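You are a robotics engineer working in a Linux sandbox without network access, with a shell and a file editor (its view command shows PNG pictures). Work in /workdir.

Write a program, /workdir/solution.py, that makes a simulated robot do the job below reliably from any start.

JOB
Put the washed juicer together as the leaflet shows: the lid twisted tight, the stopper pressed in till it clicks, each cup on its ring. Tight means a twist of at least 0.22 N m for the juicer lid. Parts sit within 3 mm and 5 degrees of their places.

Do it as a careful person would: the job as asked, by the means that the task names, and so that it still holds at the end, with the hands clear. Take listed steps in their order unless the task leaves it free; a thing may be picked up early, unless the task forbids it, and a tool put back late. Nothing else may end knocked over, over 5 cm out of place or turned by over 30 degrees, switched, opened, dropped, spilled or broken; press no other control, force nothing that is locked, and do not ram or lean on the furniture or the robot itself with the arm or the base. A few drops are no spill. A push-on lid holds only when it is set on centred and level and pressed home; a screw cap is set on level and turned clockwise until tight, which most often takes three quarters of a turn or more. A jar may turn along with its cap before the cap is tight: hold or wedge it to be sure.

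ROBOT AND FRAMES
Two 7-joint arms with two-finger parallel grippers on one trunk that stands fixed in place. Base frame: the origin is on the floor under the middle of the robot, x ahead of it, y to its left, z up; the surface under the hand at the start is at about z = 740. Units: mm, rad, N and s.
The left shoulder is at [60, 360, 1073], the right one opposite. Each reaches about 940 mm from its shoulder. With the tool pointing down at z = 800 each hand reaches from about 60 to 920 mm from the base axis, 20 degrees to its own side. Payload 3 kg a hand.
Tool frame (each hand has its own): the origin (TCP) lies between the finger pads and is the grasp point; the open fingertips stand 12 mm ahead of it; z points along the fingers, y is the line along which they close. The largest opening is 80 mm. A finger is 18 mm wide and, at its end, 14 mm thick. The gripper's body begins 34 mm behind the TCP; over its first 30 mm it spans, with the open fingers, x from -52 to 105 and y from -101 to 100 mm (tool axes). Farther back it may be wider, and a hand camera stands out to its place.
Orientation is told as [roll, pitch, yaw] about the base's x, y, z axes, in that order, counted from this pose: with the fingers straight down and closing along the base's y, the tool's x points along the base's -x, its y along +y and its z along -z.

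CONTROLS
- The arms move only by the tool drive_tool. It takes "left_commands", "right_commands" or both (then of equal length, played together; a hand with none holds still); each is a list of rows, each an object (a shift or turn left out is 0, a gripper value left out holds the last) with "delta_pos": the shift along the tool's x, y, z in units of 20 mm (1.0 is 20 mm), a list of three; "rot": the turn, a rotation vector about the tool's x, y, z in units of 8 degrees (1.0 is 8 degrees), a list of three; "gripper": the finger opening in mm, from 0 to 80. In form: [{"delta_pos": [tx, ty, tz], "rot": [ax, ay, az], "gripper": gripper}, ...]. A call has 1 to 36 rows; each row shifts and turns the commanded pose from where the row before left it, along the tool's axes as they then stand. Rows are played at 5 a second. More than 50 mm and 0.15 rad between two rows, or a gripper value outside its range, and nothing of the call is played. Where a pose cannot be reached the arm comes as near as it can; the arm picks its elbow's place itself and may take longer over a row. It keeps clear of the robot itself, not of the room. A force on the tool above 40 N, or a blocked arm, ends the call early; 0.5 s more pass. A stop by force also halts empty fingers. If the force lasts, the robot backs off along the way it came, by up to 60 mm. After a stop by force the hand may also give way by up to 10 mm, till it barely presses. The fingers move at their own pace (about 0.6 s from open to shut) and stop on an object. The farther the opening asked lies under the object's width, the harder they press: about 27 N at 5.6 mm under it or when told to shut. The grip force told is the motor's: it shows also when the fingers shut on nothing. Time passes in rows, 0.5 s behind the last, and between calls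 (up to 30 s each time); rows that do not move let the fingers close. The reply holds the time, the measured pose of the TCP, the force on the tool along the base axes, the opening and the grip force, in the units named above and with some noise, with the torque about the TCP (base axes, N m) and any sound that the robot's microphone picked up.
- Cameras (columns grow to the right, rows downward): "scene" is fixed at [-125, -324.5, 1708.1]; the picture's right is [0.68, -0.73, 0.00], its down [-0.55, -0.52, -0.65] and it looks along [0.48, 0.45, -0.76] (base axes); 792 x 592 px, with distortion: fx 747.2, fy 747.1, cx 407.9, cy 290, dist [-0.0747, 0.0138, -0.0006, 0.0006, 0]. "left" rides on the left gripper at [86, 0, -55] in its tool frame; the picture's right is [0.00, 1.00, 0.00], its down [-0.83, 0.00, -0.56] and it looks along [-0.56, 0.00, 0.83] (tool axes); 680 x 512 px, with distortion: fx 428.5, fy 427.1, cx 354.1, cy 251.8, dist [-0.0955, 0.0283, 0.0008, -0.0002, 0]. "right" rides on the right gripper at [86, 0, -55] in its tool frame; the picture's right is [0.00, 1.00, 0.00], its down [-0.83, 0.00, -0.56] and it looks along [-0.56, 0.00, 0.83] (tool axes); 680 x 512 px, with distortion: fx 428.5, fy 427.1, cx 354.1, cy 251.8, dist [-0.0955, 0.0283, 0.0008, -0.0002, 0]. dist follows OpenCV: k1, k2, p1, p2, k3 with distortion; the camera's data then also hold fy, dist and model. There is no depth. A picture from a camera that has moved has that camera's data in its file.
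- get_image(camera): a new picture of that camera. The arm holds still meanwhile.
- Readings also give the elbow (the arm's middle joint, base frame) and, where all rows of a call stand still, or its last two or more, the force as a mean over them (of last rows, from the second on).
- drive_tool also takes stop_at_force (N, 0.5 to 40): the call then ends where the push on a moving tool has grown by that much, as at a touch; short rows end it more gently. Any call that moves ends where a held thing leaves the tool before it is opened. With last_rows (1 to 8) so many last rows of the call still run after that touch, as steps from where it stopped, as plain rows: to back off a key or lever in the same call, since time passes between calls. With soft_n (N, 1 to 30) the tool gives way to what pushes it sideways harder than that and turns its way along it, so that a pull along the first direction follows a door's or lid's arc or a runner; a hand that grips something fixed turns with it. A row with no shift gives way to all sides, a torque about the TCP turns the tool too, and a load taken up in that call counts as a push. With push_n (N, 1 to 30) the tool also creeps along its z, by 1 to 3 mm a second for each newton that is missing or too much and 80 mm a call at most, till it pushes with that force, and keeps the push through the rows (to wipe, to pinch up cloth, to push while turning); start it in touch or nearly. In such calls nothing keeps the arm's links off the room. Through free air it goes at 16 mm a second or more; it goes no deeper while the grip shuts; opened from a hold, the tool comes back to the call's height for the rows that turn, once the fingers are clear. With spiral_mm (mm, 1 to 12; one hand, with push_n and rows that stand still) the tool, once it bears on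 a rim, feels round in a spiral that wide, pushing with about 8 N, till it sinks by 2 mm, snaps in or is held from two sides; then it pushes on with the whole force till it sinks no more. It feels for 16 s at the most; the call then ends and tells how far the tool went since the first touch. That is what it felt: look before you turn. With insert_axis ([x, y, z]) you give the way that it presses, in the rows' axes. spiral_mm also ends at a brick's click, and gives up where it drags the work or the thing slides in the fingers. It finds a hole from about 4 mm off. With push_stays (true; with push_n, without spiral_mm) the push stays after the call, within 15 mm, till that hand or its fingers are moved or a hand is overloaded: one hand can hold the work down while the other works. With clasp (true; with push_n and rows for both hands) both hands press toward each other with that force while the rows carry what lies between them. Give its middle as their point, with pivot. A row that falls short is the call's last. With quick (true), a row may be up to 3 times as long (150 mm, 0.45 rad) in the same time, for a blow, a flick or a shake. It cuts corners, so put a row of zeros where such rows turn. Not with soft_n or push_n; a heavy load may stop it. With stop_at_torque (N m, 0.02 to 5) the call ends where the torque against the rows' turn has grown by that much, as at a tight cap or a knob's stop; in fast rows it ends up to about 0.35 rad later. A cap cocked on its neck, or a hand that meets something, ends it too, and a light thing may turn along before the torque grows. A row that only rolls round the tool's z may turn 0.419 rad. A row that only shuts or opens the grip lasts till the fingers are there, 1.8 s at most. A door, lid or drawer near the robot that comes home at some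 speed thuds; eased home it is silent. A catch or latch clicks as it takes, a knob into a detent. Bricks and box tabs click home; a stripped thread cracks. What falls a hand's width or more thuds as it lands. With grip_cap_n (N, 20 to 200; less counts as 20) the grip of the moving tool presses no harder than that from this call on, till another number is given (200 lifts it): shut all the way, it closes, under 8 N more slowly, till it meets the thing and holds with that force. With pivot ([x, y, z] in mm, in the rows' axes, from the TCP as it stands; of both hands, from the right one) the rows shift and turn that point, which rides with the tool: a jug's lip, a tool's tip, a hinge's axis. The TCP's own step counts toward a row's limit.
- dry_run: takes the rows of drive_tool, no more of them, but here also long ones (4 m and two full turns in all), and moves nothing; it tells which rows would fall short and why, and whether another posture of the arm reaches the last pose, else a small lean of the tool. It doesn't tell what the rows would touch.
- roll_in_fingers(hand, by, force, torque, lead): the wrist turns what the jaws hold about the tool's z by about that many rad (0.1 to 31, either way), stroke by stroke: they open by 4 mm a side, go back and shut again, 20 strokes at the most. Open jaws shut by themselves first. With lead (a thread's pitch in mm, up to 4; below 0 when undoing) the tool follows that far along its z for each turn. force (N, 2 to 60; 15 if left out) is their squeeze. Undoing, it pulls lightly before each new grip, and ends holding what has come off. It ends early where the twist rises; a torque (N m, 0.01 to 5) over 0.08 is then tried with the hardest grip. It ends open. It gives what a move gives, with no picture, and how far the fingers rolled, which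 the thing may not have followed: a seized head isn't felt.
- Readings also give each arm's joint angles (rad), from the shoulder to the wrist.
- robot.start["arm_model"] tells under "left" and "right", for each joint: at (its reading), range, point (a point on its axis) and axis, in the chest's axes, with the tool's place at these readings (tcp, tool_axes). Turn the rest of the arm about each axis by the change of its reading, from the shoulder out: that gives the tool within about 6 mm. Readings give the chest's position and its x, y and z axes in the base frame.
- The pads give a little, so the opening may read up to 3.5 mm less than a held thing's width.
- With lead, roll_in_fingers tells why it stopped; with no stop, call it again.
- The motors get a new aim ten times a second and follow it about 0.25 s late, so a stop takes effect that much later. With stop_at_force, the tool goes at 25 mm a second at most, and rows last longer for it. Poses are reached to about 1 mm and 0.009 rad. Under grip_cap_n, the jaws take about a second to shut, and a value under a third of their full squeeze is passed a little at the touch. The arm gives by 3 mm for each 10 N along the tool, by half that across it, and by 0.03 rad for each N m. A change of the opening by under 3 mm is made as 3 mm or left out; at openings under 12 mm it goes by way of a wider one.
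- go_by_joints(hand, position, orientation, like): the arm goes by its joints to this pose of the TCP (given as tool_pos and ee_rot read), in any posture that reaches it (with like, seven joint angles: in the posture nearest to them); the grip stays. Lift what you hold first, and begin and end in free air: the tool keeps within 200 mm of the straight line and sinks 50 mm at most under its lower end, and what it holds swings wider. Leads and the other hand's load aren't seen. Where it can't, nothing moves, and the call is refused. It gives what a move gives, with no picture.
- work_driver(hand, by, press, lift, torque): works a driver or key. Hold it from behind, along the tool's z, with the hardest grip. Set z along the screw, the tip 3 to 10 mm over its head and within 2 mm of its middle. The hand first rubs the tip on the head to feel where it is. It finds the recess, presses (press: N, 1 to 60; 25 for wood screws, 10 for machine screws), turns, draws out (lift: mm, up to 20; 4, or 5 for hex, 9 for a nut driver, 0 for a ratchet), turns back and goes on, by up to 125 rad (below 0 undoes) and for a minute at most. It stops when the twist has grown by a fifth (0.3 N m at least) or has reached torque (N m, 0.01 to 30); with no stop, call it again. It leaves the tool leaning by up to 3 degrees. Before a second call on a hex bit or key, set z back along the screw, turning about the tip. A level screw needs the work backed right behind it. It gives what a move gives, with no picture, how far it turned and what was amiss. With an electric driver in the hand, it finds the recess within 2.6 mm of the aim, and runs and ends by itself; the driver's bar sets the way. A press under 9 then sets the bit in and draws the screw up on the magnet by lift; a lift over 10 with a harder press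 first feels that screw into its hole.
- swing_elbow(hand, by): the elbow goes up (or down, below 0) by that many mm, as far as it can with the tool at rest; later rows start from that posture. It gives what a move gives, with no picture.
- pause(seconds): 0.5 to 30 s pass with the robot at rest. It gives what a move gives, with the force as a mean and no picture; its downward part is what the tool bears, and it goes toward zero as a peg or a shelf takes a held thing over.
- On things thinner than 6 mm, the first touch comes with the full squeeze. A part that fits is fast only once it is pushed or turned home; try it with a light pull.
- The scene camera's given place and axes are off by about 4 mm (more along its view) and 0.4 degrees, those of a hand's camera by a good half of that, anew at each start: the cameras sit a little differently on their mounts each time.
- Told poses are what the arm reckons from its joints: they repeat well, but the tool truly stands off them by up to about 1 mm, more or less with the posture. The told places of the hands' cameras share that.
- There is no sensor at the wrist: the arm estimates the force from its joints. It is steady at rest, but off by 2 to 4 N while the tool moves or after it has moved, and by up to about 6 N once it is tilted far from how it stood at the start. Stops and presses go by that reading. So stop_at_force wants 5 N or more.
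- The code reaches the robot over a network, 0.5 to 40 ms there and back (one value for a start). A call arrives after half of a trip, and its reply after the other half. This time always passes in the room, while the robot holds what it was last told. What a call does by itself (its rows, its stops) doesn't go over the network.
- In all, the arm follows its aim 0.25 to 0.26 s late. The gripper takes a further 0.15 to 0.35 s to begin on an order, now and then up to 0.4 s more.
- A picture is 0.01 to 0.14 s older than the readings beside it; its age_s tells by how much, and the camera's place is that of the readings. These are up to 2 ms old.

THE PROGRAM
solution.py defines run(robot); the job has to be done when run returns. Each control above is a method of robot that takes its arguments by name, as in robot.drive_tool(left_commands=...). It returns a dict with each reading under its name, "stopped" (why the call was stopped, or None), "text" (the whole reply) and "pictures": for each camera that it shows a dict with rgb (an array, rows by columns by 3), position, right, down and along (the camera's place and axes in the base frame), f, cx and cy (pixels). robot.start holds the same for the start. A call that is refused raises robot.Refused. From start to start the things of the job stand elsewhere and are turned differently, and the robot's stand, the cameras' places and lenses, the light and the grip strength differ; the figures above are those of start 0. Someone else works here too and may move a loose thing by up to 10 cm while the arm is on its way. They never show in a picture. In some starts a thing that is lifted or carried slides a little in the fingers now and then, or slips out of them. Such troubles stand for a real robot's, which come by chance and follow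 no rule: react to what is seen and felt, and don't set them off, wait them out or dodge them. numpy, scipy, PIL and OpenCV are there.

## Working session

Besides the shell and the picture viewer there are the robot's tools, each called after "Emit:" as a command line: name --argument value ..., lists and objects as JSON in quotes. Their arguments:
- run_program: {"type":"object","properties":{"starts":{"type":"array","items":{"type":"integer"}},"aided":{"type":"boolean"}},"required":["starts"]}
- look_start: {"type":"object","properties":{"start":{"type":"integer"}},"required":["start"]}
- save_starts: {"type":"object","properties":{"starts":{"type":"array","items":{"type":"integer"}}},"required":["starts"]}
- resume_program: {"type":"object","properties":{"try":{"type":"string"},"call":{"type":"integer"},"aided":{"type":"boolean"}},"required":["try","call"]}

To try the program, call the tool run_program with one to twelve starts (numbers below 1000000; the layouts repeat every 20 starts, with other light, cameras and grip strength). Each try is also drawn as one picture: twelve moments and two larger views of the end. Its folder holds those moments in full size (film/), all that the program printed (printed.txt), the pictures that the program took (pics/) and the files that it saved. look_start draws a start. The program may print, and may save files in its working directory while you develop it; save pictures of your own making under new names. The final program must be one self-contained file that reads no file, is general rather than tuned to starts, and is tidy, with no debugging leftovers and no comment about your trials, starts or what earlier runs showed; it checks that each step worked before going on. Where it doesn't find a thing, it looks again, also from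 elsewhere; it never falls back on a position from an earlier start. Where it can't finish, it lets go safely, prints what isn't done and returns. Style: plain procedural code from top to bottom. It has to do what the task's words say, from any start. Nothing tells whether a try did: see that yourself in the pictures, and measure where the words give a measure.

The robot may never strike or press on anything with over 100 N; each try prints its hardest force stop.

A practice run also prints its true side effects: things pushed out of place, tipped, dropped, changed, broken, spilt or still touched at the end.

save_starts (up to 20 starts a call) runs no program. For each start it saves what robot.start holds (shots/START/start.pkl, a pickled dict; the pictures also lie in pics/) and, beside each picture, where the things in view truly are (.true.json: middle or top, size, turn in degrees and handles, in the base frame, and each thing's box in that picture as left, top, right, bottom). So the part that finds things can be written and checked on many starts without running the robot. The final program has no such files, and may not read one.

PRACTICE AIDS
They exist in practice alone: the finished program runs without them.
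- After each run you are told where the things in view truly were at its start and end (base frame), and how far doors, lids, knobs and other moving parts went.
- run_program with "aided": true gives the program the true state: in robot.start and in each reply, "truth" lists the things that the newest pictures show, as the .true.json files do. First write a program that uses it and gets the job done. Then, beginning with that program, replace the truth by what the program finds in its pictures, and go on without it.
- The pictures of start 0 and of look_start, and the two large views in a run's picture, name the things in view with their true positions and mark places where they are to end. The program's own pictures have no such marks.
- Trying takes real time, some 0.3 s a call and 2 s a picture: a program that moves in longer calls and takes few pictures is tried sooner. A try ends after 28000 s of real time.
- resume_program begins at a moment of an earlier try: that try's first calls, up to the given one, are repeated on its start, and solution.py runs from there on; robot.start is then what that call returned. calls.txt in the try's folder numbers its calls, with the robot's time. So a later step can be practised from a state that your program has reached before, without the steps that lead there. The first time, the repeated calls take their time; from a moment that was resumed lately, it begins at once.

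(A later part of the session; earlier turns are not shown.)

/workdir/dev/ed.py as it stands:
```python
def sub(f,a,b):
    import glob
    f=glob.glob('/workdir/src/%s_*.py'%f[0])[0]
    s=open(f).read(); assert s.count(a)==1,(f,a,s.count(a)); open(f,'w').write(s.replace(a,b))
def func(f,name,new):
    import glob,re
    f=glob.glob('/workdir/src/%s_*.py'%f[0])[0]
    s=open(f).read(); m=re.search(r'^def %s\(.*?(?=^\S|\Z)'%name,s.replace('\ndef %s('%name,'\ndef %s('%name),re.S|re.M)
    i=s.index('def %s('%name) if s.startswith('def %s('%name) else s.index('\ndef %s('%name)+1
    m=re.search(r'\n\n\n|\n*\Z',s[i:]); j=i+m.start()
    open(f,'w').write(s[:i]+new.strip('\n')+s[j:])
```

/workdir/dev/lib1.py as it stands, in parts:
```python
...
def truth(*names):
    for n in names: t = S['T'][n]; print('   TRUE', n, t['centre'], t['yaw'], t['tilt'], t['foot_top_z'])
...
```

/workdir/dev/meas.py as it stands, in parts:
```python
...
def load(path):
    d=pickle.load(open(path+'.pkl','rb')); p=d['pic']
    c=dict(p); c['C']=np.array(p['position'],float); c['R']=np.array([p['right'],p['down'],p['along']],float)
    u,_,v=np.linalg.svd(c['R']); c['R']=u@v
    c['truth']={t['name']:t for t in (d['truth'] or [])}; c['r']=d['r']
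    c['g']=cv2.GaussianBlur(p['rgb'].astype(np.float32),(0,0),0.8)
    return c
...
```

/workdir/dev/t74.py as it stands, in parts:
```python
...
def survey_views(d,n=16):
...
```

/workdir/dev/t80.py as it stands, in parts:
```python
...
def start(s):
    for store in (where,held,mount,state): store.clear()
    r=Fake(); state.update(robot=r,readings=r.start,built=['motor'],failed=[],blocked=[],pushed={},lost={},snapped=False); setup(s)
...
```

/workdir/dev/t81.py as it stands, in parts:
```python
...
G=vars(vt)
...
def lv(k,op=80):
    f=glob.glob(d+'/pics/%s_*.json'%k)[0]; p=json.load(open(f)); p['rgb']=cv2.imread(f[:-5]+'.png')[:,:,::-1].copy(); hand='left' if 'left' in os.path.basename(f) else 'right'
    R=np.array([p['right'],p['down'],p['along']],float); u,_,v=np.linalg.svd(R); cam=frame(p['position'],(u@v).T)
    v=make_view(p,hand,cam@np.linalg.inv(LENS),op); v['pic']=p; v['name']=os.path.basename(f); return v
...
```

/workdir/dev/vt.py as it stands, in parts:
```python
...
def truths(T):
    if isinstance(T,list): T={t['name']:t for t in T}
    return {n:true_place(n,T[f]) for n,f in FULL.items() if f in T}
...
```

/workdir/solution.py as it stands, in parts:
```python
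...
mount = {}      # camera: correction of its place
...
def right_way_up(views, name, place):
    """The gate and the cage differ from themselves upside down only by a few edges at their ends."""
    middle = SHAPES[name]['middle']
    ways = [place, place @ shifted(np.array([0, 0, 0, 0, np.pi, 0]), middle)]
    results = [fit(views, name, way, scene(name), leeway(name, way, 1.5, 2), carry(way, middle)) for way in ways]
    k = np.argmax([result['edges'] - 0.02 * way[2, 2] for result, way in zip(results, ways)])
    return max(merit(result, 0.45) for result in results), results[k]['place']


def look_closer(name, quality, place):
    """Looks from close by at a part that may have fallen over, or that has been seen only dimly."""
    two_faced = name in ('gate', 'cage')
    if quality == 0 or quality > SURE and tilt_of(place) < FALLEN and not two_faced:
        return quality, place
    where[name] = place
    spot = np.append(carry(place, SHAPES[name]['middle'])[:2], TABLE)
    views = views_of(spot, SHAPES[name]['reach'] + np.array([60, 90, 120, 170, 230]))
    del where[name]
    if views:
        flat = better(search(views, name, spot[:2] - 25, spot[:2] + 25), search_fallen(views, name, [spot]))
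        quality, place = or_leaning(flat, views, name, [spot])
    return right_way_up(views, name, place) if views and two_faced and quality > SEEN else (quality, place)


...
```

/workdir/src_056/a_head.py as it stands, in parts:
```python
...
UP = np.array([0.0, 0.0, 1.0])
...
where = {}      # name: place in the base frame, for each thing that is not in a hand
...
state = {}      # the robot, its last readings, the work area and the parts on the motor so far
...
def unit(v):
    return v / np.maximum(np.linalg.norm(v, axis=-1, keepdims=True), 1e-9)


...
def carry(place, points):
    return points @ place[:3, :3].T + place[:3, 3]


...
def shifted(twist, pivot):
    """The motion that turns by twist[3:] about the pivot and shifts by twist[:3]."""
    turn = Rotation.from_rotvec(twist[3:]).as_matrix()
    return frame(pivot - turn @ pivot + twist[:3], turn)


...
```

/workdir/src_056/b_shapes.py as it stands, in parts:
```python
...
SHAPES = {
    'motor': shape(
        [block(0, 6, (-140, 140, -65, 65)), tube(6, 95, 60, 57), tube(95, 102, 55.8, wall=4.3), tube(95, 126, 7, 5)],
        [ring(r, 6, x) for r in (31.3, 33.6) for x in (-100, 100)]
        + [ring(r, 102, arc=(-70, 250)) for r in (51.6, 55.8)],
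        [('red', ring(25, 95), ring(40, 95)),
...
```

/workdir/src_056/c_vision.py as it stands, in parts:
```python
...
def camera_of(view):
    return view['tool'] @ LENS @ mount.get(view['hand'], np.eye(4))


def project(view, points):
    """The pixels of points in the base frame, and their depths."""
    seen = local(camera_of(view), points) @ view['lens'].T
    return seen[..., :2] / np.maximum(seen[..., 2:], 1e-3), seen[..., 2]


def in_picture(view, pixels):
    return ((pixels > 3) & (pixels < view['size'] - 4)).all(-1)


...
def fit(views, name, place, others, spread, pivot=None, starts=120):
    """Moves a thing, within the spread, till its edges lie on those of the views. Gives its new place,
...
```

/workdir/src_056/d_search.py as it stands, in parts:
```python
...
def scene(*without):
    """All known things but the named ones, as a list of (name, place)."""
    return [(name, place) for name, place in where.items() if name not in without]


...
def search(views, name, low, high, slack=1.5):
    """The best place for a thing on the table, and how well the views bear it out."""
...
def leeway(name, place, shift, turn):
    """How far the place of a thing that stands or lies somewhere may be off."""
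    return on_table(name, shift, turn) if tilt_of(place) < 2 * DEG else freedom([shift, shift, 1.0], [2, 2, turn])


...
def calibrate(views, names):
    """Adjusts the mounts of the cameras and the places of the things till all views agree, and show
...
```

View /workdir/pics/a.png

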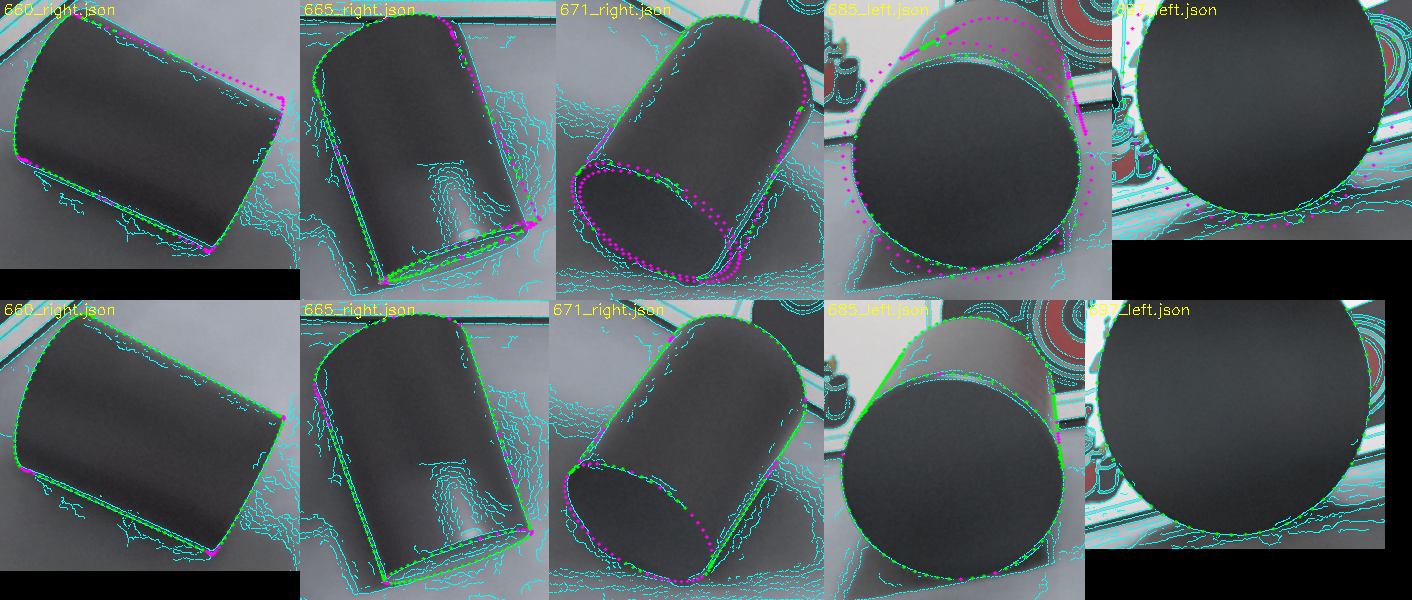

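```bash
cd /workdir/dev; export OMP_NUM_THREADS=1 OPENBLAS_NUM_THREADS=1; cat > t88.py <<'E'
from t81 import *
import t81
runs=sorted([d for d in glob.glob('/workdir/runs/0*') if os.path.isdir(d+'/pics') and int(re.search(r'start(\d+)',d).group(1))>=200 and '054_' not in d],reverse=True)
t0=time.time()
def both(V,n,p):
    mid=SHAPES[n]['middle']
    return [fit(V,n,w,scene(n),leeway(n,w,1.5,2),carry(w,mid))['edges'] for w in (p,p@shifted(np.array([0,0,0,0,np.pi,0]),mid))]
for d in runs[int(sys.argv[1])::2]:
    if time.time()-t0>float(sys.argv[2]): break
    s=int(re.search(r'start(\d+)',d).group(1)); T=truths(pickle.load(open('/workdir/data/%d/truth.pkl'%(20+s%20),'rb'))); t81.d=d
    views=survey_views(d); state.update(built=['motor'])
    if len(views)<14: continue
    where.update({k:T[k] for k in ('motor','hopper','strainer','pusher','juice cup','pulp cup')})
    calibrate(views,list(where)); out=[]
    fs=sorted(glob.glob(d+'/pics/*.json'),key=lambda f:int(os.path.basename(f).split('_')[0]))[19:]
    cams={f:json.load(open(f)) for f in fs}
    for n in ('pulp cup','juice cup'):
        c=where[n][:3,3]+38*UP
        near=sorted([v for v in views if in_picture(v,project(v,carry(where[n],SHAPES[n]['skin']))[0]).all()],key=lambda v:np.linalg.norm(camera_of(v)[:3,3]-c))[:3]
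        out.append('%s far %.2f/%.2f'%(n[0],*both(near,n,where[n])))
        ks=[f for f,p in cams.items() if 120<np.linalg.norm(c-p['position'])<300 and unit(c-p['position'])@p['along']>0.93][-4:]
        for f in ks:
            a,b=both([lv(os.path.basename(f).split('_')[0],78)],n,where[n])
            if max(a,b)>0.3: out.append('%.2f/%.2f%s'%(a,b,'!!' if b>a-0.05 else ''))
    print(d[-12:],*out,flush=True)
E
python t88.py 0 75 > /tmp/b0 2>&1 & python t88.py 1 75 > /tmp/b1 2>&1; wait; cat /tmp/b0 /tmp/b1
```

```text
055_start282 p far 0.79/0.69 0.88/0.67 0.87/0.70 j far 0.56/0.40 0.89/0.48
055_start280 p far 0.69/0.62 j far 0.61/0.45 0.86/0.47
055_start278 p far 0.61/0.55 0.58/0.48 0.69/0.57 0.93/0.67 j far 0.57/0.36 0.86/0.46
053_start277 p far 0.75/0.68 0.90/0.66 j far 0.50/0.36 0.58/0.38
053_start275 p far 0.72/0.78 0.90/0.70 j far 0.68/0.40 0.83/0.42
053_start273 p far 0.67/0.59 j far 0.62/0.39
052_start283 p far 0.69/0.65 0.82/0.64 j far 0.61/0.42 0.84/0.49
052_start269 p far 0.82/0.78 0.87/0.68 j far 0.55/0.40 0.76/0.40
052_start267 p far 0.63/0.61 0.96/0.69 j far 0.60/0.42 0.80/0.43
051_start265 p far 0.79/0.69 0.91/0.67 j far 0.49/0.28 0.61/0.35 0.53/0.27 0.55/0.29 0.65/0.37
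051_start263 p far 0.57/0.55 j far 0.59/0.41
051_start261 p far 0.67/0.60 0.93/0.73 j far 0.51/0.38 0.74/0.38
050_start259 p far 0.73/0.66 0.86/0.65 0.90/0.67 j far 0.62/0.38 0.84/0.47
050_start257 p far 0.62/0.56 0.88/0.68 j far 0.54/0.39 0.59/0.40 0.61/0.44 0.53/0.38
050_start255 p far 0.85/0.79 0.91/0.68 j far 0.44/0.31 0.75/0.39
049_start352 p far 0.82/0.69 0.87/0.70 j far 0.60/0.39 0.85/0.47
055_start281 p far 0.76/0.64 j far 0.59/0.42 0.82/0.46
055_start279 p far 0.70/0.68 0.89/0.68 j far 0.71/0.44 0.85/0.50
055_start273 p far 0.65/0.62 0.82/0.64 j far 0.62/0.37 0.65/0.36 0.74/0.41
053_start276 p far 0.71/0.67 0.89/0.71 j far 0.63/0.40 0.75/0.43
053_start274 p far 0.76/0.71 0.88/0.67 0.88/0.66 0.92/0.63 0.89/0.63 j far 0.40/0.35 0.47/0.30 0.48/0.28 0.48/0.29 0.47/0.24
053_start271 p far 0.85/0.69 0.95/0.68 j far 0.44/0.36 0.59/0.40 0.77/0.39
052_start270 p far 0.74/0.65 0.87/0.62 0.88/0.70 j far 0.57/0.40 0.86/0.47
052_start268 p far 0.78/0.68 0.90/0.66 j far 0.66/0.45 0.84/0.47
052_start266 p far 0.71/0.62 0.90/0.63 0.94/0.70 j far 0.55/0.40 0.83/0.46
051_start264 p far 0.66/0.63 0.83/0.65 0.86/0.64 0.89/0.63 0.91/0.67 j far 0.48/0.42 0.85/0.46
051_start262 p far 0.82/0.70 0.90/0.64 0.87/0.69 j far 0.51/0.37 0.86/0.45
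051_start260 p far 0.69/0.63 0.90/0.65 j far 0.63/0.50 0.85/0.49
050_start258 p far 0.68/0.59 0.56/0.53!! 0.74/0.57 0.94/0.70 j far 0.59/0.40 0.83/0.44
050_start256 p far 0.77/0.68 0.93/0.65 j far 0.63/0.43 0.75/0.39
050_start254 p far 0.62/0.57 0.88/0.70 j far 0.50/0.37 0.50/0.24 0.63/0.33
```

```bash
cd /workdir/dev; export OMP_NUM_THREADS=1 OPENBLAS_NUM_THREADS=1; cat > _e.py <<'E'
from ed import *
sub('g','''    """The gate and the cage differ from themselves upside down only by a few edges at their ends."""
    middle = SHAPES[name]['middle']
''','''    """The gate, the cage and the cups differ from themselves end for end only by a few edges."""
    middle, favour = SHAPES[name]['middle'], 0.04 if 'cup' in name else -0.02
''')
sub('g',"result['edges'] - 0.02 * way[2, 2]","result['edges'] + favour * way[2, 2]")
sub('g',"two_faced = name in ('gate', 'cage')","two_faced = name in ('gate', 'cage', 'pulp cup', 'juice cup')")
E
python _e.py; cat > t89.py <<'E'
from t81 import *
import t81
t81.d='/workdir/runs/055_start281'
w,m,s=pickle.load(open('/tmp/s281.pkl','rb')); where.update(w); mount.update(m); state.update(s)
n='pulp cup'; p=pickle.load(open('/tmp/p281.pkl','rb'))
G['views_of']=lambda *a:[lv(k) for k in ('660','665','671')]
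q,p=look_closer(n,0.35,p); print(q,p[:3,2])
G['views_of']=lambda *a:[lv(k) for k in ('605','608','611')]
vs=G['views_of'](); q,p=search(vs,n,np.array([380,-300]),np.array([560,-120])); print(q,p[:3,3]); q,p=look_closer(n,q,p); print(q,p[:3,2],p[:3,3])
E
python t89.py; cd ..; python dev/build.py final; awk 'length>120' solution.py; python -c "import ast;ast.parse(open('solution.py').read())"; cp solution.py solution_056.py; rm -rf src_056; cp -r src src_056
```

```text
0.5391241941227379 [0.950144   0.30863877 0.04436764]
0.5656275607480453 [ 446.31443568 -239.06973048  740.48827283]
0.6394869065258159 [0. 0. 1.] [ 446.43852668 -239.0774668   740.41356882]
1964 lines
```

Emit:
run_program --starts '[281,302,284,285,286,287]'

```text
start 281: the program ran to its end; ended at 811 s after 631 calls; force stops 0; side effects: none; picture: runs/056_start281/film.png
truly, at the start (base frame, mm): juicer motor middle [536.0, 107.0, 803.0], turned -98.0 degrees; juicer bowl middle [690.0, 415.0, 765.0], turned -118.0 degrees; shaft seal middle [336.0, -111.0, 746.0], turned 107.0 degrees; sweeper cage middle [341.0, 234.0, 767.0], turned -150.0 degrees; juice strainer middle [450.0, 390.0, 772.0], turned -52.0 degrees; juicer auger middle [302.0, 119.0, 777.0], turned 89.0 degrees; feed hopper middle [498.0, -328.0, 762.0], turned -68.0 degrees; food pusher middle [308.0, 35.0, 784.0], turned 18.0 degrees; pulp gate middle [468.0, 291.0, 756.0], turned 54.0 degrees; juice cup middle [449.0, 518.0, 778.0], turned -92.0 degrees; pulp cup middle [463.0, -204.0, 778.0], turned -43.0 degrees; juicer lid middle [612.0, -136.0, 787.0], turned 104.0 degrees; spout stopper middle [374.0, -253.0, 752.0], turned 101.0 degrees; stopper block middle [385.0, 100.0, 749.0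], turned -90.0 degrees; juicer leaflet middle [802.0, 22.0, 873.0], turned -90.0 degrees
truly, at the end (base frame, mm): juicer motor middle [536.0, 107.0, 803.0], turned -98.0 degrees; juicer bowl middle [532.0, 111.0, 860.0], turned -98.0 degrees; sweeper cage middle [535.0, 108.0, 866.0], turned 157.0 degrees; juice strainer middle [535.0, 109.0, 871.0], turned 15.0 degrees; juicer auger middle [536.0, 107.0, 885.0], turned 83.0 degrees; feed hopper middle [535.0, 107.0, 980.0], turned -137.0 degrees; food pusher middle [535.0, 107.0, 971.0], turned 5.0 degrees; pulp gate middle [524.0, 26.0, 864.0], turned -99.0 degrees; juice cup middle [551.0, 206.0, 785.0], turned 35.0 degrees; pulp cup middle [521.0, 10.0, 785.0], turned -111.0 degrees; juicer lid middle [536.0, 107.0, 922.0], turned -85.0 degrees; spout stopper middle [548.0, 195.0, 865.0], turned 37.0 degrees
Trouble: the strainer is not where it was
The juicer is put together.

start 302: the program ran to its end; ended at 1193 s after 887 calls; force stops 0; side effects: none; picture: runs/056_start302/film.png
truly, at the start (base frame, mm): juicer motor middle [661.0, 61.0, 803.0], turned -88.0 degrees; juicer bowl middle [713.0, 341.0, 765.0], turned -68.0 degrees; shaft seal middle [776.0, 51.0, 746.0], turned 7.0 degrees; sweeper cage middle [507.0, 174.0, 767.0], turned -168.0 degrees; juice strainer middle [529.0, 413.0, 772.0], turned 52.0 degrees; juicer auger middle [491.0, -35.0, 777.0], turned -101.0 degrees; feed hopper middle [749.0, -386.0, 762.0], turned 112.0 degrees; food pusher middle [521.0, -369.0, 784.0], turned 93.0 degrees; pulp gate middle [561.0, -33.0, 756.0], turned 149.0 degrees; juice cup middle [716.0, 512.0, 778.0], turned 43.0 degrees; pulp cup middle [598.0,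 -304.0, 778.0], turned 178.0 degrees; juicer lid middle [661.0, -165.0, 787.0], turned -105.0 degrees; spout stopper middle [529.0, -175.0, 752.0], turned -39.0 degrees; stopper block middle [535.0, 50.0, 749.0], turned -90.0 degrees; juicer leaflet middle [939.0, 87.0, 873.0], turned -85.0 degrees
truly, at the end (base frame, mm): juicer motor middle [661.0, 61.0, 803.0], turned -88.0 degrees; juicer bowl middle [657.0, 64.0, 860.0], turned -88.0 degrees; sweeper cage middle [662.0, 60.0, 866.0], turned 179.0 degrees; juice strainer middle [662.0, 60.0, 871.0], turned 98.0 degrees; juicer auger middle [661.0, 61.0, 885.0], turned -96.0 degrees; feed hopper middle [661.0, 61.0, 980.0], turned 174.0 degrees; food pusher middle [661.0, 61.0, 972.0], turned 14.0 degrees; pulp gate middle [664.0, -21.0, 864.0], turned -89.0 degrees; juice cup middle [659.0, 160.0, 785.0], turned -133.0 degrees; pulp cup middle [666.0, -39.0, 785.0], turned 45.0 degrees; juicer lid middle [661.0, 61.0, 922.0], turned 77.0 degrees; spout stopper middle [658.0, 149.0, 865.0], turned 46.0 degrees
Trouble: the bowl is not in the left hand
Trouble: the seal is not in the left hand
Trouble: the seal is not in the left hand
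Trouble: the cage is not in the left hand
Trouble: the stopper is not where it was
Trouble: the pusher is not in the right hand
The juicer is put together.

start 284: the program ran to its end; ended at 884 s after 732 calls; force stops 0; side effects: none; picture: runs/056_start284/film.png
truly, at the start (base frame, mm): juicer motor middle [557.0, 13.0, 803.0], turned -91.0 degrees; juicer bowl middle [644.0, 291.0, 765.0], turned -80.0 degrees; shaft seal middle [343.0, -13.0, 746.0], turned -55.0 degrees; sweeper cage middle [499.0, 254.0, 767.0], turned 69.0 degrees; juice strainer middle [479.0, 406.0, 772.0], turned 130.0 degrees; juicer auger middle [413.0, -139.0, 777.0], turned -95.0 degrees; feed hopper middle [624.0, -441.0, 762.0], turned -54.0 degrees; food pusher middle [415.0, -221.0, 784.0], turned -75.0 degrees; pulp gate middle [441.0, 125.0, 756.0], turned 94.0 degrees; juice cup middle [792.0, 436.0, 778.0], turned 165.0 degrees; pulp cup middle [450.0, -375.0, 778.0], turned 176.0 degrees; juicer lid middle [592.0, -271.0, 787.0], turned 84.0 degrees; spout stopper middle [595.0, -171.0, 752.0], turned 141.0 degrees; stopper block middle [435.0, 0.0, 749.0], turned -90.0 degrees; juicer leaflet middle [832.0, -55.0, 873.0], turned -78.0 degrees
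truly, at the end (base frame, mm): juicer motor middle [557.0, 13.0, 803.0], turned -91.0 degrees; juicer bowl middle [553.0, 15.0, 860.0], turned -91.0 degrees; sweeper cage middle [557.0, 12.0, 866.0], turned 23.0 degrees; juice strainer middle [556.0, 13.0, 871.0], turned 84.0 degrees; juicer auger middle [557.0, 13.0, 885.0], turned -97.0 degrees; feed hopper middle [556.0, 12.0, 980.0], turned -49.0 degrees; food pusher middle [556.0, 12.0, 972.0], turned -75.0 degrees; pulp gate middle [556.0, -70.0, 864.0], turned -91.0 degrees; juice cup middle [558.0, 114.0, 785.0], turned 0.0 degrees; pulp cup middle [556.0, -87.0, 785.0], turned 101.0 degrees; juicer lid middle [557.0, 12.0, 922.0], turned -96.0 degrees; spout stopper middle [558.0, 101.0, 865.0], turned -67.0 degrees
Trouble: the seal is not in the left hand
Trouble: the seal is not in the left hand
Trouble: the seal is not in the left hand
The juicer is put together.

start 285: the program ran to its end; ended at 1090 s after 828 calls; force stops 0; side effects: none; picture: runs/056_start285/film.png
truly, at the start (base frame, mm): juicer motor middle [626.0, -21.0, 803.0], turned -90.0 degrees; juicer bowl middle [716.0, 300.0, 765.0], turned -112.0 degrees; shaft seal middle [411.0, 142.0, 746.0], turned 143.0 degrees; sweeper cage middle [558.0, 257.0, 767.0], turned 99.0 degrees; juice strainer middle [500.0, 452.0, 772.0], turned -91.0 degrees; juicer auger middle [406.0, -13.0, 777.0], turned -141.0 degrees; feed hopper middle [618.0, -442.0, 762.0], turned 71.0 degrees; food pusher middle [392.0, -216.0, 784.0], turned -176.0 degrees; pulp gate middle [725.0, -9.0, 756.0], turned 26.0 degrees; juice cup middle [430.0, 265.0, 778.0], turned -53.0 degrees; pulp cup middle [536.0, -318.0,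 778.0], turned 12.0 degrees; juicer lid middle [663.0, -264.0, 787.0], turned 80.0 degrees; spout stopper middle [474.0, 134.0, 752.0], turned 65.0 degrees; stopper block middle [485.0, 0.0, 749.0], turned -90.0 degrees; juicer leaflet middle [886.0, -73.0, 873.0], turned -83.0 degrees
truly, at the end (base frame, mm): juicer motor middle [626.0, -21.0, 803.0], turned -90.0 degrees; juicer bowl middle [622.0, -18.0, 860.0], turned -91.0 degrees; sweeper cage middle [626.0, -19.0, 866.0], turned 132.0 degrees; juice strainer middle [626.0, -20.0, 871.0], turned -151.0 degrees; juicer auger middle [625.0, -22.0, 885.0], turned -147.0 degrees; feed hopper middle [625.0, -20.0, 980.0], turned 71.0 degrees; food pusher middle [625.0, -20.0, 972.0], turned -175.0 degrees; pulp gate middle [623.0, -103.0, 864.0], turned 89.0 degrees; juice cup middle [626.0, 79.0, 785.0], turned 27.0 degrees; pulp cup middle [626.0, -121.0, 785.0], turned -48.0 degrees; juicer lid middle [625.0, -20.0, 922.0], turned -101.0 degrees; spout stopper middle [627.0, 68.0, 865.0], turned 95.0 degrees
Trouble: the bowl is not where it was
Trouble: the gate is not in the right hand
Trouble: the left hand was stopped on its way
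Trouble: the gate is not in the right hand
The juicer is put together.

start 286: the program ran to its end; ended at 796 s after 628 calls; force stops 0; side effects: none; picture: runs/056_start286/film.png
truly, at the start (base frame, mm): juicer motor middle [528.0, -15.0, 803.0], turned -89.0 degrees; juicer bowl middle [575.0, 342.0, 765.0], turned -94.0 degrees; shaft seal middle [311.0, 233.0, 746.0], turned -86.0 degrees; sweeper cage middle [348.0, 129.0, 767.0], turned 160.0 degrees; juice strainer middle [398.0, 384.0, 772.0], turned 111.0 degrees; juicer auger middle [387.0, -130.0, 777.0], turned 84.0 degrees; feed hopper middle [459.0, -422.0, 762.0], turned 94.0 degrees; food pusher middle [375.0, -231.0, 784.0], turned -73.0 degrees; pulp gate middle [630.0, -99.0, 756.0], turned -168.0 degrees; juice cup middle [608.0, 499.0, 778.0], turned -8.0 degrees; pulp cup middle [480.0, -236.0, 778.0], turned -57.0 degrees; juicer lid middle [597.0, -266.0, 787.0], turned 83.0 degrees; spout stopper middle [290.0, 2.0, 752.0], turned -96.0 degrees; stopper block middle [385.0, 0.0, 749.0], turned -90.0 degrees
truly, at the end (base frame, mm): juicer motor middle [528.0, -15.0, 803.0], turned -90.0 degrees; juicer bowl middle [524.0, -13.0, 860.0], turned -90.0 degrees; sweeper cage middle [529.0, -16.0, 866.0], turned 114.0 degrees; juice strainer middle [528.0, -16.0, 871.0], turned 37.0 degrees; juicer auger middle [528.0, -15.0, 885.0], turned 88.0 degrees; feed hopper middle [528.0, -15.0, 980.0], turned 155.0 degrees; food pusher middle [528.0, -16.0, 972.0], turned -75.0 degrees; pulp gate middle [527.0, -97.0, 864.0], turned -90.0 degrees; juice cup middle [527.0, 84.0, 785.0], turned 143.0 degrees; pulp cup middle [529.0, -116.0, 785.0], turned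 -131.0 degrees; juicer lid middle [528.0, -15.0, 922.0], turned -98.0 degrees; spout stopper middle [529.0, 73.0, 865.0], turned 56.0 degrees
Trouble: the cage is not where it was
The juicer is put together.

start 287: the program ran to its end; ended at 1082 s after 830 calls; force stops 2, the hardest at 40 N; side effects: none; picture: runs/056_start287/film.png
truly, at the start (base frame, mm): juicer motor middle [512.0, 45.0, 803.0], turned -92.0 degrees; juicer bowl middle [597.0, 325.0, 765.0], turned -112.0 degrees; shaft seal middle [334.0, -54.0, 746.0], turned -166.0 degrees; sweeper cage middle [343.0, 191.0, 767.0], turned -141.0 degrees; juice strainer middle [447.0, 358.0, 772.0], turned 84.0 degrees; juicer auger middle [320.0, -417.0, 777.0], turned 59.0 degrees; feed hopper middle [616.0, -390.0, 762.0], turned 175.0 degrees; food pusher middle [464.0, -340.0, 784.0], turned -124.0 degrees; pulp gate middle [388.0, -14.0, 756.0], turned 179.0 degrees; juice cup middle [418.0, 493.0, 778.0], turned 52.0 degrees; pulp cup middle [426.0, -224.0, 778.0], turned -53.0 degrees; juicer lid middle [555.0, -222.0, 787.0], turned 88.0 degrees; spout stopper middle [624.0, 18.0, 752.0], turned 166.0 degrees; juicer leaflet middle [768.0, -74.0, 873.0], turned -92.0 degrees; stopper block middle [385.0, 50.0, 749.0], turned -90.0 degrees
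truly, at the end (base frame, mm): juicer motor middle [512.0, 45.0, 803.0], turned -92.0 degrees; juicer bowl middle [507.0, 48.0, 860.0], turned -92.0 degrees; sweeper cage middle [511.0, 44.0, 866.0], turned 171.0 degrees; juice strainer middle [511.0, 45.0, 871.0], turned 143.0 degrees; juicer auger middle [512.0, 45.0, 885.0], turned -27.0 degrees; feed hopper middle [512.0, 45.0, 980.0], turned -158.0 degrees; food pusher middle [511.0, 45.0, 971.0], turned -126.0 degrees; pulp gate middle [508.0, -37.0, 864.0], turned 88.0 degrees; juice cup middle [516.0, 144.0, 785.0], turned -179.0 degrees; pulp cup middle [508.0, -55.0, 785.0], turned -120.0 degrees; juicer lid middle [511.0, 45.0, 922.0], turned -94.0 degrees; spout stopper middle [514.0, 133.0, 865.0], turned 138.0 degrees
Trouble: the auger is not in the right hand
Trouble: the hopper is not where it was
Trouble: the pulp cup is not in the right hand
Trouble: something is in the way of the pulp cup
The juicer is put together.
```

```bash
cd /workdir; cat > dev/ends.py <<'E'
import glob,os,cv2,json,sys,numpy as np
rows=[]
for d in sorted(sum([glob.glob('/workdir/runs/'+p+'*') for p in sys.argv[1:]],[])):
    fs=sorted(glob.glob(d+'/pics/*.png'),key=lambda f:int(os.path.basename(f).split('_')[0]))[-7:]
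    ims=[]
    for f in fs:
        im=cv2.resize(cv2.imread(f),(272,205),interpolation=cv2.INTER_AREA); im=(255*(im/255.)**0.7).astype(np.uint8); cv2.putText(im,d[-3:]+' '+os.path.basename(f)[:-4],(3,14),0,0.5,(0,255,255),1); ims.append(im)
    rows.append(np.hstack(ims))
cv2.imwrite('/tmp/m.png',np.vstack(rows))
E
python dev/ends.py 056_; cmp solution.py solution_056.py
```

```text
(no output)
```

View /tmp/m.png

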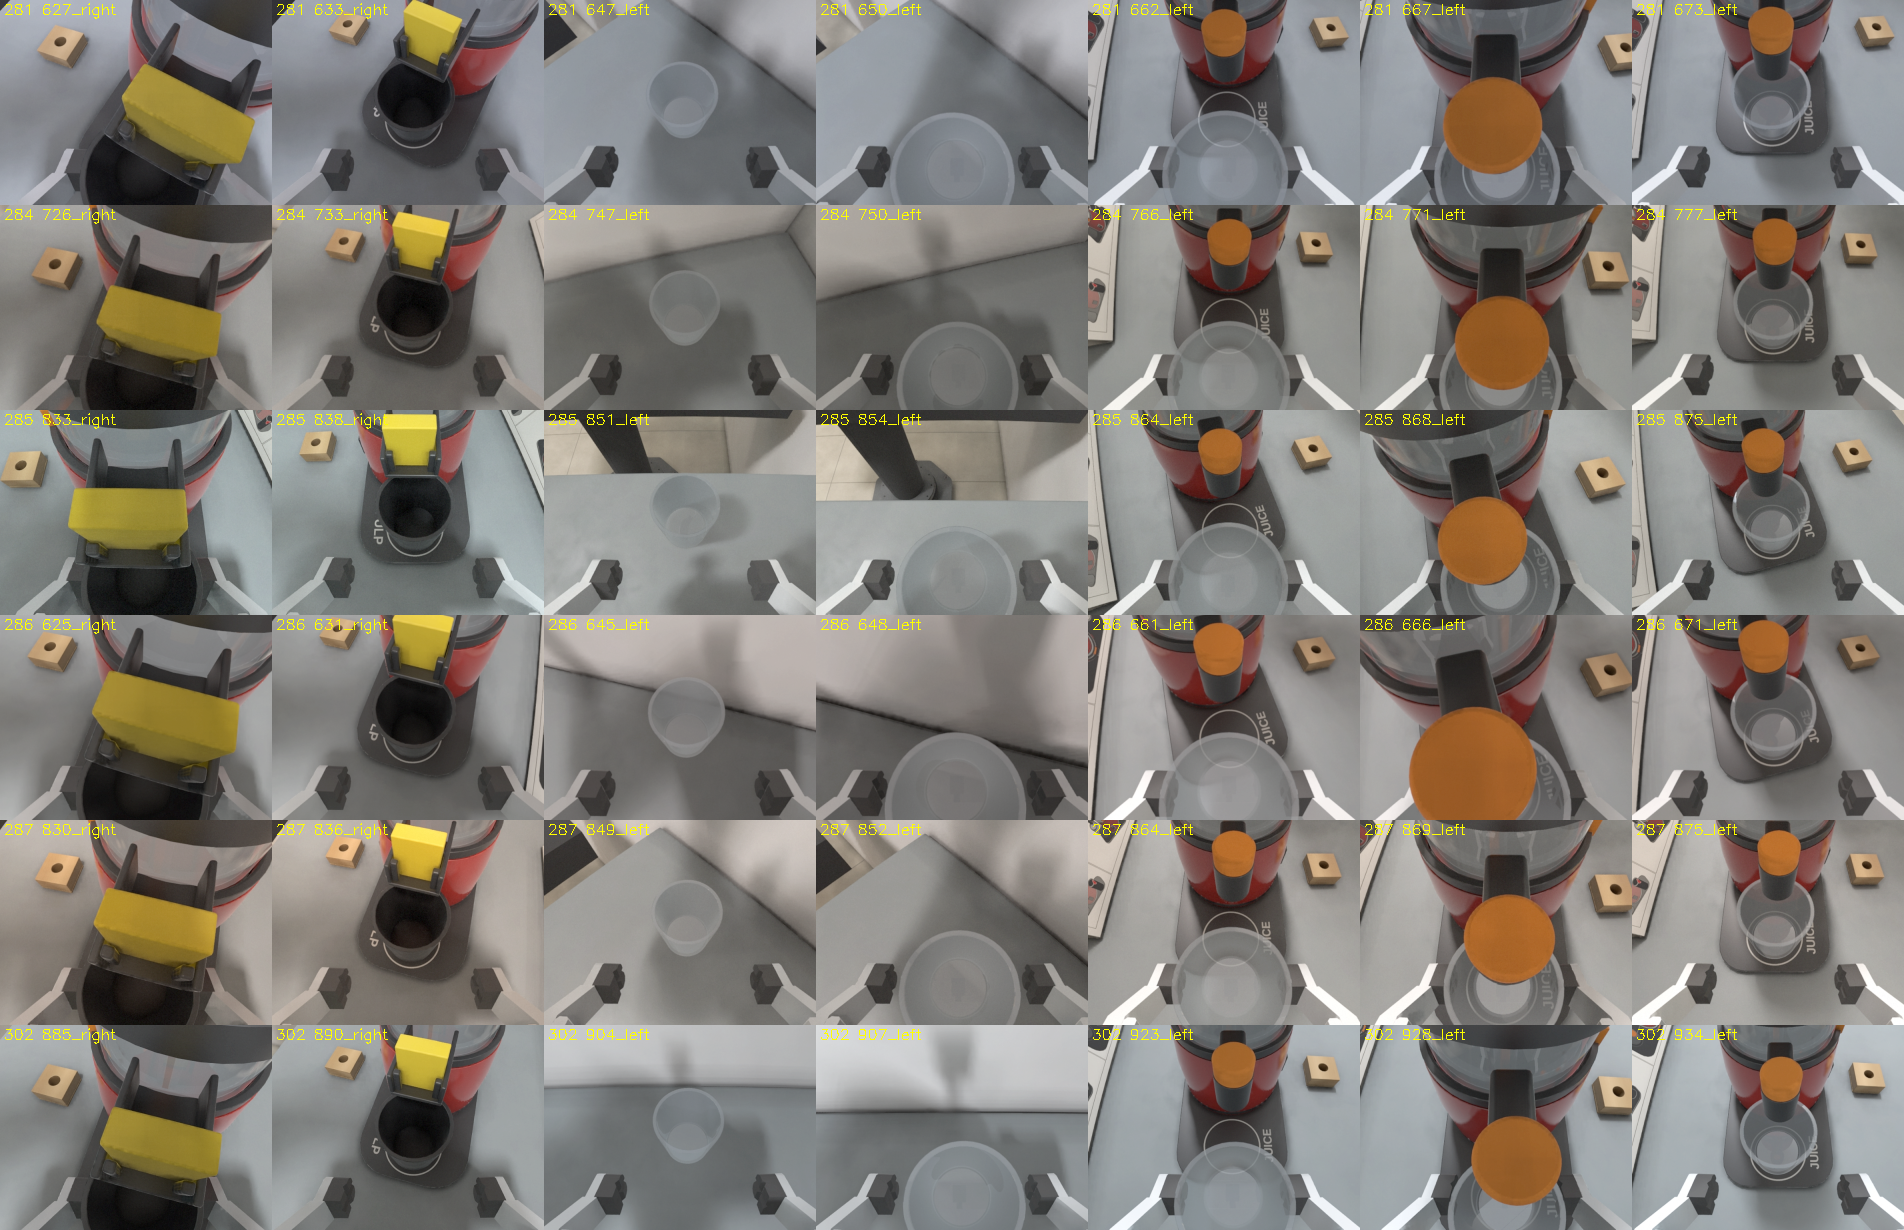

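Emit:
run_program --starts '[288,289,290,291,294]'

```text
start 288: the program ran to its end; ended at 680 s after 547 calls; force stops 0; side effects: none; picture: runs/057_start288/film.png
truly, at the start (base frame, mm): juicer motor middle [655.0, 97.0, 803.0], turned -88.0 degrees; juicer bowl middle [821.0, 393.0, 765.0], turned 0.0 degrees; shaft seal middle [479.0, 172.0, 746.0], turned -111.0 degrees; sweeper cage middle [538.0, 336.0, 767.0], turned -156.0 degrees; juice strainer middle [409.0, 536.0, 772.0], turned 94.0 degrees; juicer auger middle [489.0, -52.0, 777.0], turned 144.0 degrees; feed hopper middle [670.0, -340.0, 762.0], turned -155.0 degrees; food pusher middle [531.0, -148.0, 784.0], turned -12.0 degrees; pulp gate middle [415.0, 186.0, 756.0], turned -77.0 degrees; juice cup middle [542.0, 489.0, 778.0], turned 154.0 degrees; pulp cup middle [512.0, -338.0, 778.0], turned 75.0 degrees; juicer lid middle [653.0, -164.0, 787.0], turned 78.0 degrees; spout stopper middle [539.0, 43.0, 752.0], turned -1.0 degrees; stopper block middle [485.0, 100.0, 749.0], turned -90.0 degrees
truly, at the end (base frame, mm): juicer motor middle [655.0, 97.0, 803.0], turned -88.0 degrees; juicer bowl middle [651.0, 100.0, 860.0], turned -89.0 degrees; sweeper cage middle [655.0, 97.0, 866.0], turned 177.0 degrees; juice strainer middle [656.0, 98.0, 871.0], turned 35.0 degrees; juicer auger middle [655.0, 97.0, 885.0], turned 147.0 degrees; pulp gate middle [657.0, 15.0, 864.0], turned -89.0 degrees; juice cup middle [653.0, 197.0, 785.0], turned -85.0 degrees; pulp cup middle [659.0, -2.0, 785.0], turned 1.0 degrees; juicer lid middle [655.0, 97.0, 922.0], turned -100.0 degrees; spout stopper middle [653.0, 185.0, 865.0], turned -119.0 degrees
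The juicer is put together.

start 289: the program ran to its end; ended at 752 s after 593 calls; force stops 0; side effects: none; picture: runs/057_start289/film.png
truly, at the start (base frame, mm): juicer motor middle [697.0, 72.0, 803.0], turned -76.0 degrees; juicer bowl middle [831.0, 360.0, 765.0], turned 114.0 degrees; shaft seal middle [468.0, 16.0, 746.0], turned -164.0 degrees; sweeper cage middle [568.0, 375.0, 767.0], turned 175.0 degrees; juice strainer middle [459.0, 152.0, 772.0], turned -151.0 degrees; juicer auger middle [536.0, -112.0, 777.0], turned -163.0 degrees; feed hopper middle [861.0, -346.0, 762.0], turned 118.0 degrees; food pusher middle [504.0, -245.0, 784.0], turned 131.0 degrees; pulp gate middle [545.0, 207.0, 756.0], turned 97.0 degrees; juice cup middle [644.0, 495.0, 778.0], turned 156.0 degrees; pulp cup middle [608.0, -332.0, 778.0], turned 34.0 degrees; juicer lid middle [678.0, -171.0, 787.0], turned 2.0 degrees; spout stopper middle [662.0, 264.0, 752.0], turned 1.0 degrees; stopper block middle [535.0, 50.0, 749.0], turned -90.0 degrees
truly, at the end (base frame, mm): juicer motor middle [697.0, 72.0, 803.0], turned -76.0 degrees; juicer bowl middle [692.0, 73.0, 860.0], turned -76.0 degrees; sweeper cage middle [697.0, 71.0, 866.0], turned -141.0 degrees; juice strainer middle [697.0, 71.0, 871.0], turned -77.0 degrees; juicer auger middle [697.0, 72.0, 885.0], turned 174.0 degrees; feed hopper middle [697.0, 71.0, 980.0], turned 177.0 degrees; food pusher middle [696.0, 70.0, 971.0], turned 145.0 degrees; pulp gate middle [717.0, -9.0, 864.0], turned 104.0 degrees; juice cup middle [673.0, 169.0, 785.0], turned -55.0 degrees; pulp cup middle [722.0, -25.0, 785.0], turned -101.0 degrees; juicer lid middle [697.0, 71.0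, 922.0], turned -164.0 degrees; spout stopper middle [675.0, 157.0, 865.0], turned 5.0 degrees
The juicer is put together.

start 290: the program ran to its end; ended at 928 s after 711 calls; force stops 0; side effects: none; picture: runs/057_start290/film.png
truly, at the start (base frame, mm): juicer motor middle [530.0, 7.0, 803.0], turned -89.0 degrees; juicer bowl middle [573.0, 289.0, 765.0], turned -87.0 degrees; shaft seal middle [311.0, 32.0, 746.0], turned 117.0 degrees; sweeper cage middle [337.0, 246.0, 767.0], turned 93.0 degrees; juice strainer middle [342.0, 379.0, 772.0], turned 44.0 degrees; juicer auger middle [348.0, -95.0, 777.0], turned 61.0 degrees; feed hopper middle [369.0, -196.0, 762.0], turned 178.0 degrees; food pusher middle [496.0, -426.0, 784.0], turned 33.0 degrees; pulp gate middle [636.0, 5.0, 756.0], turned -37.0 degrees; juice cup middle [528.0, 468.0, 778.0], turned -78.0 degrees; pulp cup middle [387.0, -447.0, 778.0], turned -82.0 degrees; juicer lid middle [514.0, -278.0, 787.0], turned 153.0 degrees; spout stopper middle [347.0, 85.0, 752.0], turned -12.0 degrees; stopper block middle [385.0, 0.0, 749.0], turned -90.0 degrees
truly, at the end (base frame, mm): juicer motor middle [530.0, 7.0, 803.0], turned -89.0 degrees; juicer bowl middle [525.0, 9.0, 860.0], turned -89.0 degrees; sweeper cage middle [529.0, 6.0, 866.0], turned 93.0 degrees; juice strainer middle [528.0, 6.0, 871.0], turned -27.0 degrees; juicer auger middle [529.0, 7.0, 885.0], turned 37.0 degrees; feed hopper middle [528.0, 6.0, 980.0], turned -136.0 degrees; food pusher middle [528.0, 6.0, 972.0], turned 94.0 degrees; pulp gate middle [531.0, -76.0, 864.0], turned 91.0 degrees; juice cup middle [528.0, 107.0, 785.0], turned 45.0 degrees; pulp cup middle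 [532.0, -93.0, 785.0], turned 156.0 degrees; juicer lid middle [529.0, 6.0, 922.0], turned -26.0 degrees; spout stopper middle [527.0, 95.0, 865.0], turned 127.0 degrees
Trouble: the seal is not in the right hand
Trouble: the cage is not in the left hand
The juicer is put together.

start 291: the program ran to its end; ended at 798 s after 624 calls; force stops 0; side effects: none; picture: runs/057_start291/film.png
truly, at the start (base frame, mm): juicer motor middle [568.0, 36.0, 803.0], turned -91.0 degrees; juicer bowl middle [581.0, 318.0, 765.0], turned -72.0 degrees; shaft seal middle [372.0, 114.0, 746.0], turned 92.0 degrees; sweeper cage middle [394.0, 245.0, 767.0], turned -93.0 degrees; juice strainer middle [377.0, 491.0, 772.0], turned -93.0 degrees; juicer auger middle [370.0, -207.0, 777.0], turned 86.0 degrees; feed hopper middle [678.0, -345.0, 762.0], turned 167.0 degrees; food pusher middle [466.0, -180.0, 784.0], turned 32.0 degrees; pulp gate middle [665.0, 122.0, 756.0], turned -126.0 degrees; juice cup middle [496.0, 518.0, 778.0], turned 13.0 degrees; pulp cup middle [497.0, -353.0, 778.0], turned 30.0 degrees; juicer lid middle [619.0, -187.0, 787.0], turned -101.0 degrees; spout stopper middle [411.0, -32.0, 752.0], turned -171.0 degrees; juicer leaflet middle [813.0, 125.0, 873.0], turned -84.0 degrees; stopper block middle [435.0, 50.0, 749.0], turned -90.0 degrees
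truly, at the end (base frame, mm): juicer motor middle [568.0, 36.0, 803.0], turned -91.0 degrees; juicer bowl middle [564.0, 39.0, 860.0], turned -91.0 degrees; sweeper cage middle [566.0, 37.0, 866.0], turned -137.0 degrees; juice strainer middle [567.0, 37.0, 871.0], turned -169.0 degrees; juicer auger middle [568.0, 36.0, 885.0], turned 33.0 degrees; feed hopper middle [567.0, 37.0, 980.0], turned -154.0 degrees; food pusher middle [567.0, 37.0, 972.0], turned 31.0 degrees; pulp gate middle [565.0, -46.0, 864.0], turned -91.0 degrees; juice cup middle [569.0, 136.0, 785.0], turned 147.0 degrees; pulp cup middle [567.0, -64.0, 785.0], turned -46.0 degrees; juicer lid middle [568.0, 36.0, 922.0], turned 77.0 degrees; spout stopper middle [569.0, 125.0, 865.0], turned -140.0 degrees
Trouble: the bowl is not where it was
The juicer is put together.

start 294: the program ran to its end; ended at 829 s after 632 calls; force stops 0; side effects: none; picture: runs/057_start294/film.png
truly, at the start (base frame, mm): juicer motor middle [596.0, -9.0, 803.0], turned -92.0 degrees; juicer bowl middle [688.0, 265.0, 765.0], turned -82.0 degrees; shaft seal middle [702.0, 88.0, 746.0], turned -89.0 degrees; sweeper cage middle [444.0, 267.0, 767.0], turned 85.0 degrees; juice strainer middle [476.0, 391.0, 772.0], turned -35.0 degrees; juicer auger middle [443.0, -148.0, 777.0], turned -7.0 degrees; feed hopper middle [772.0, -331.0, 762.0], turned -25.0 degrees; pulp gate middle [526.0, 159.0, 756.0], turned -98.0 degrees; juice cup middle [842.0, 355.0, 778.0], turned 23.0 degrees; pulp cup middle [553.0, -392.0, 778.0], turned -152.0 degrees; juicer lid middle [613.0, -252.0, 787.0], turned -136.0 degrees; spout stopper middle [558.0, 199.0, 752.0], turned -15.0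 degrees; stopper block middle [485.0, 0.0, 749.0], turned -90.0 degrees; juicer leaflet middle [899.0, 25.0, 873.0], turned -92.0 degrees
truly, at the end (base frame, mm): juicer motor middle [596.0, -9.0, 803.0], turned -92.0 degrees; juicer bowl middle [592.0, -6.0, 860.0], turned -92.0 degrees; sweeper cage middle [596.0, -9.0, 866.0], turned 144.0 degrees; juice strainer middle [595.0, -9.0, 871.0], turned -95.0 degrees; juicer auger middle [596.0, -10.0, 885.0], turned -28.0 degrees; feed hopper middle [595.0, -9.0, 980.0], turned 8.0 degrees; food pusher middle [595.0, -9.0, 971.0], turned 114.0 degrees; pulp gate middle [594.0, -91.0, 864.0], turned -93.0 degrees; juice cup middle [599.0, 91.0, 785.0], turned -98.0 degrees; pulp cup middle [593.0, -110.0, 785.0], turned 101.0 degrees; juicer lid middle [596.0, -9.0, 922.0], turned 28.0 degrees; spout stopper middle [598.0, 80.0, 865.0], turned 1.0 degrees
Trouble: the lid is not where it was
Trouble: the hopper is not in the right hand
The juicer is put together.
```

```bash
cd /workdir; python dev/ends.py 057_; cmp solution.py solution_056.py && echo same; python - <<'E'
import glob,cv2,numpy as np
ims=[]
for d in sorted(glob.glob('/workdir/runs/056_*')+glob.glob('/workdir/runs/057_*')):
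    im=cv2.imread(sorted(glob.glob(d+'/film/*.png'))[-1]); im=cv2.resize(im,(640,400))[:,52:588].copy(); cv2.putText(im,d[-3:],(5,22),0,0.8,(0,255,255),2); ims.append(im)
ims.append(0*ims[0])
cv2.imwrite('/tmp/e.png',np.vstack([np.hstack(ims[i:i+4]) for i in (0,4,8)]))
E
grep -c "is not in the" runs/056_*/printed.txt runs/057_*/printed.txt; grep -n -i "stop" runs/056_start287/calls.txt | head; grep -n "open(\|pickle\|truth\|start [0-9]" solution.py
```

```text
same
runs/056_start281/printed.txt:0
runs/056_start284/printed.txt:3
runs/056_start285/printed.txt:2
runs/056_start286/printed.txt:0
runs/056_start287/printed.txt:2
runs/056_start302/printed.txt:5
runs/057_start288/printed.txt:0
runs/057_start289/printed.txt:0
runs/057_start290/printed.txt:2
runs/057_start291/printed.txt:0
runs/057_start294/printed.txt:1
```

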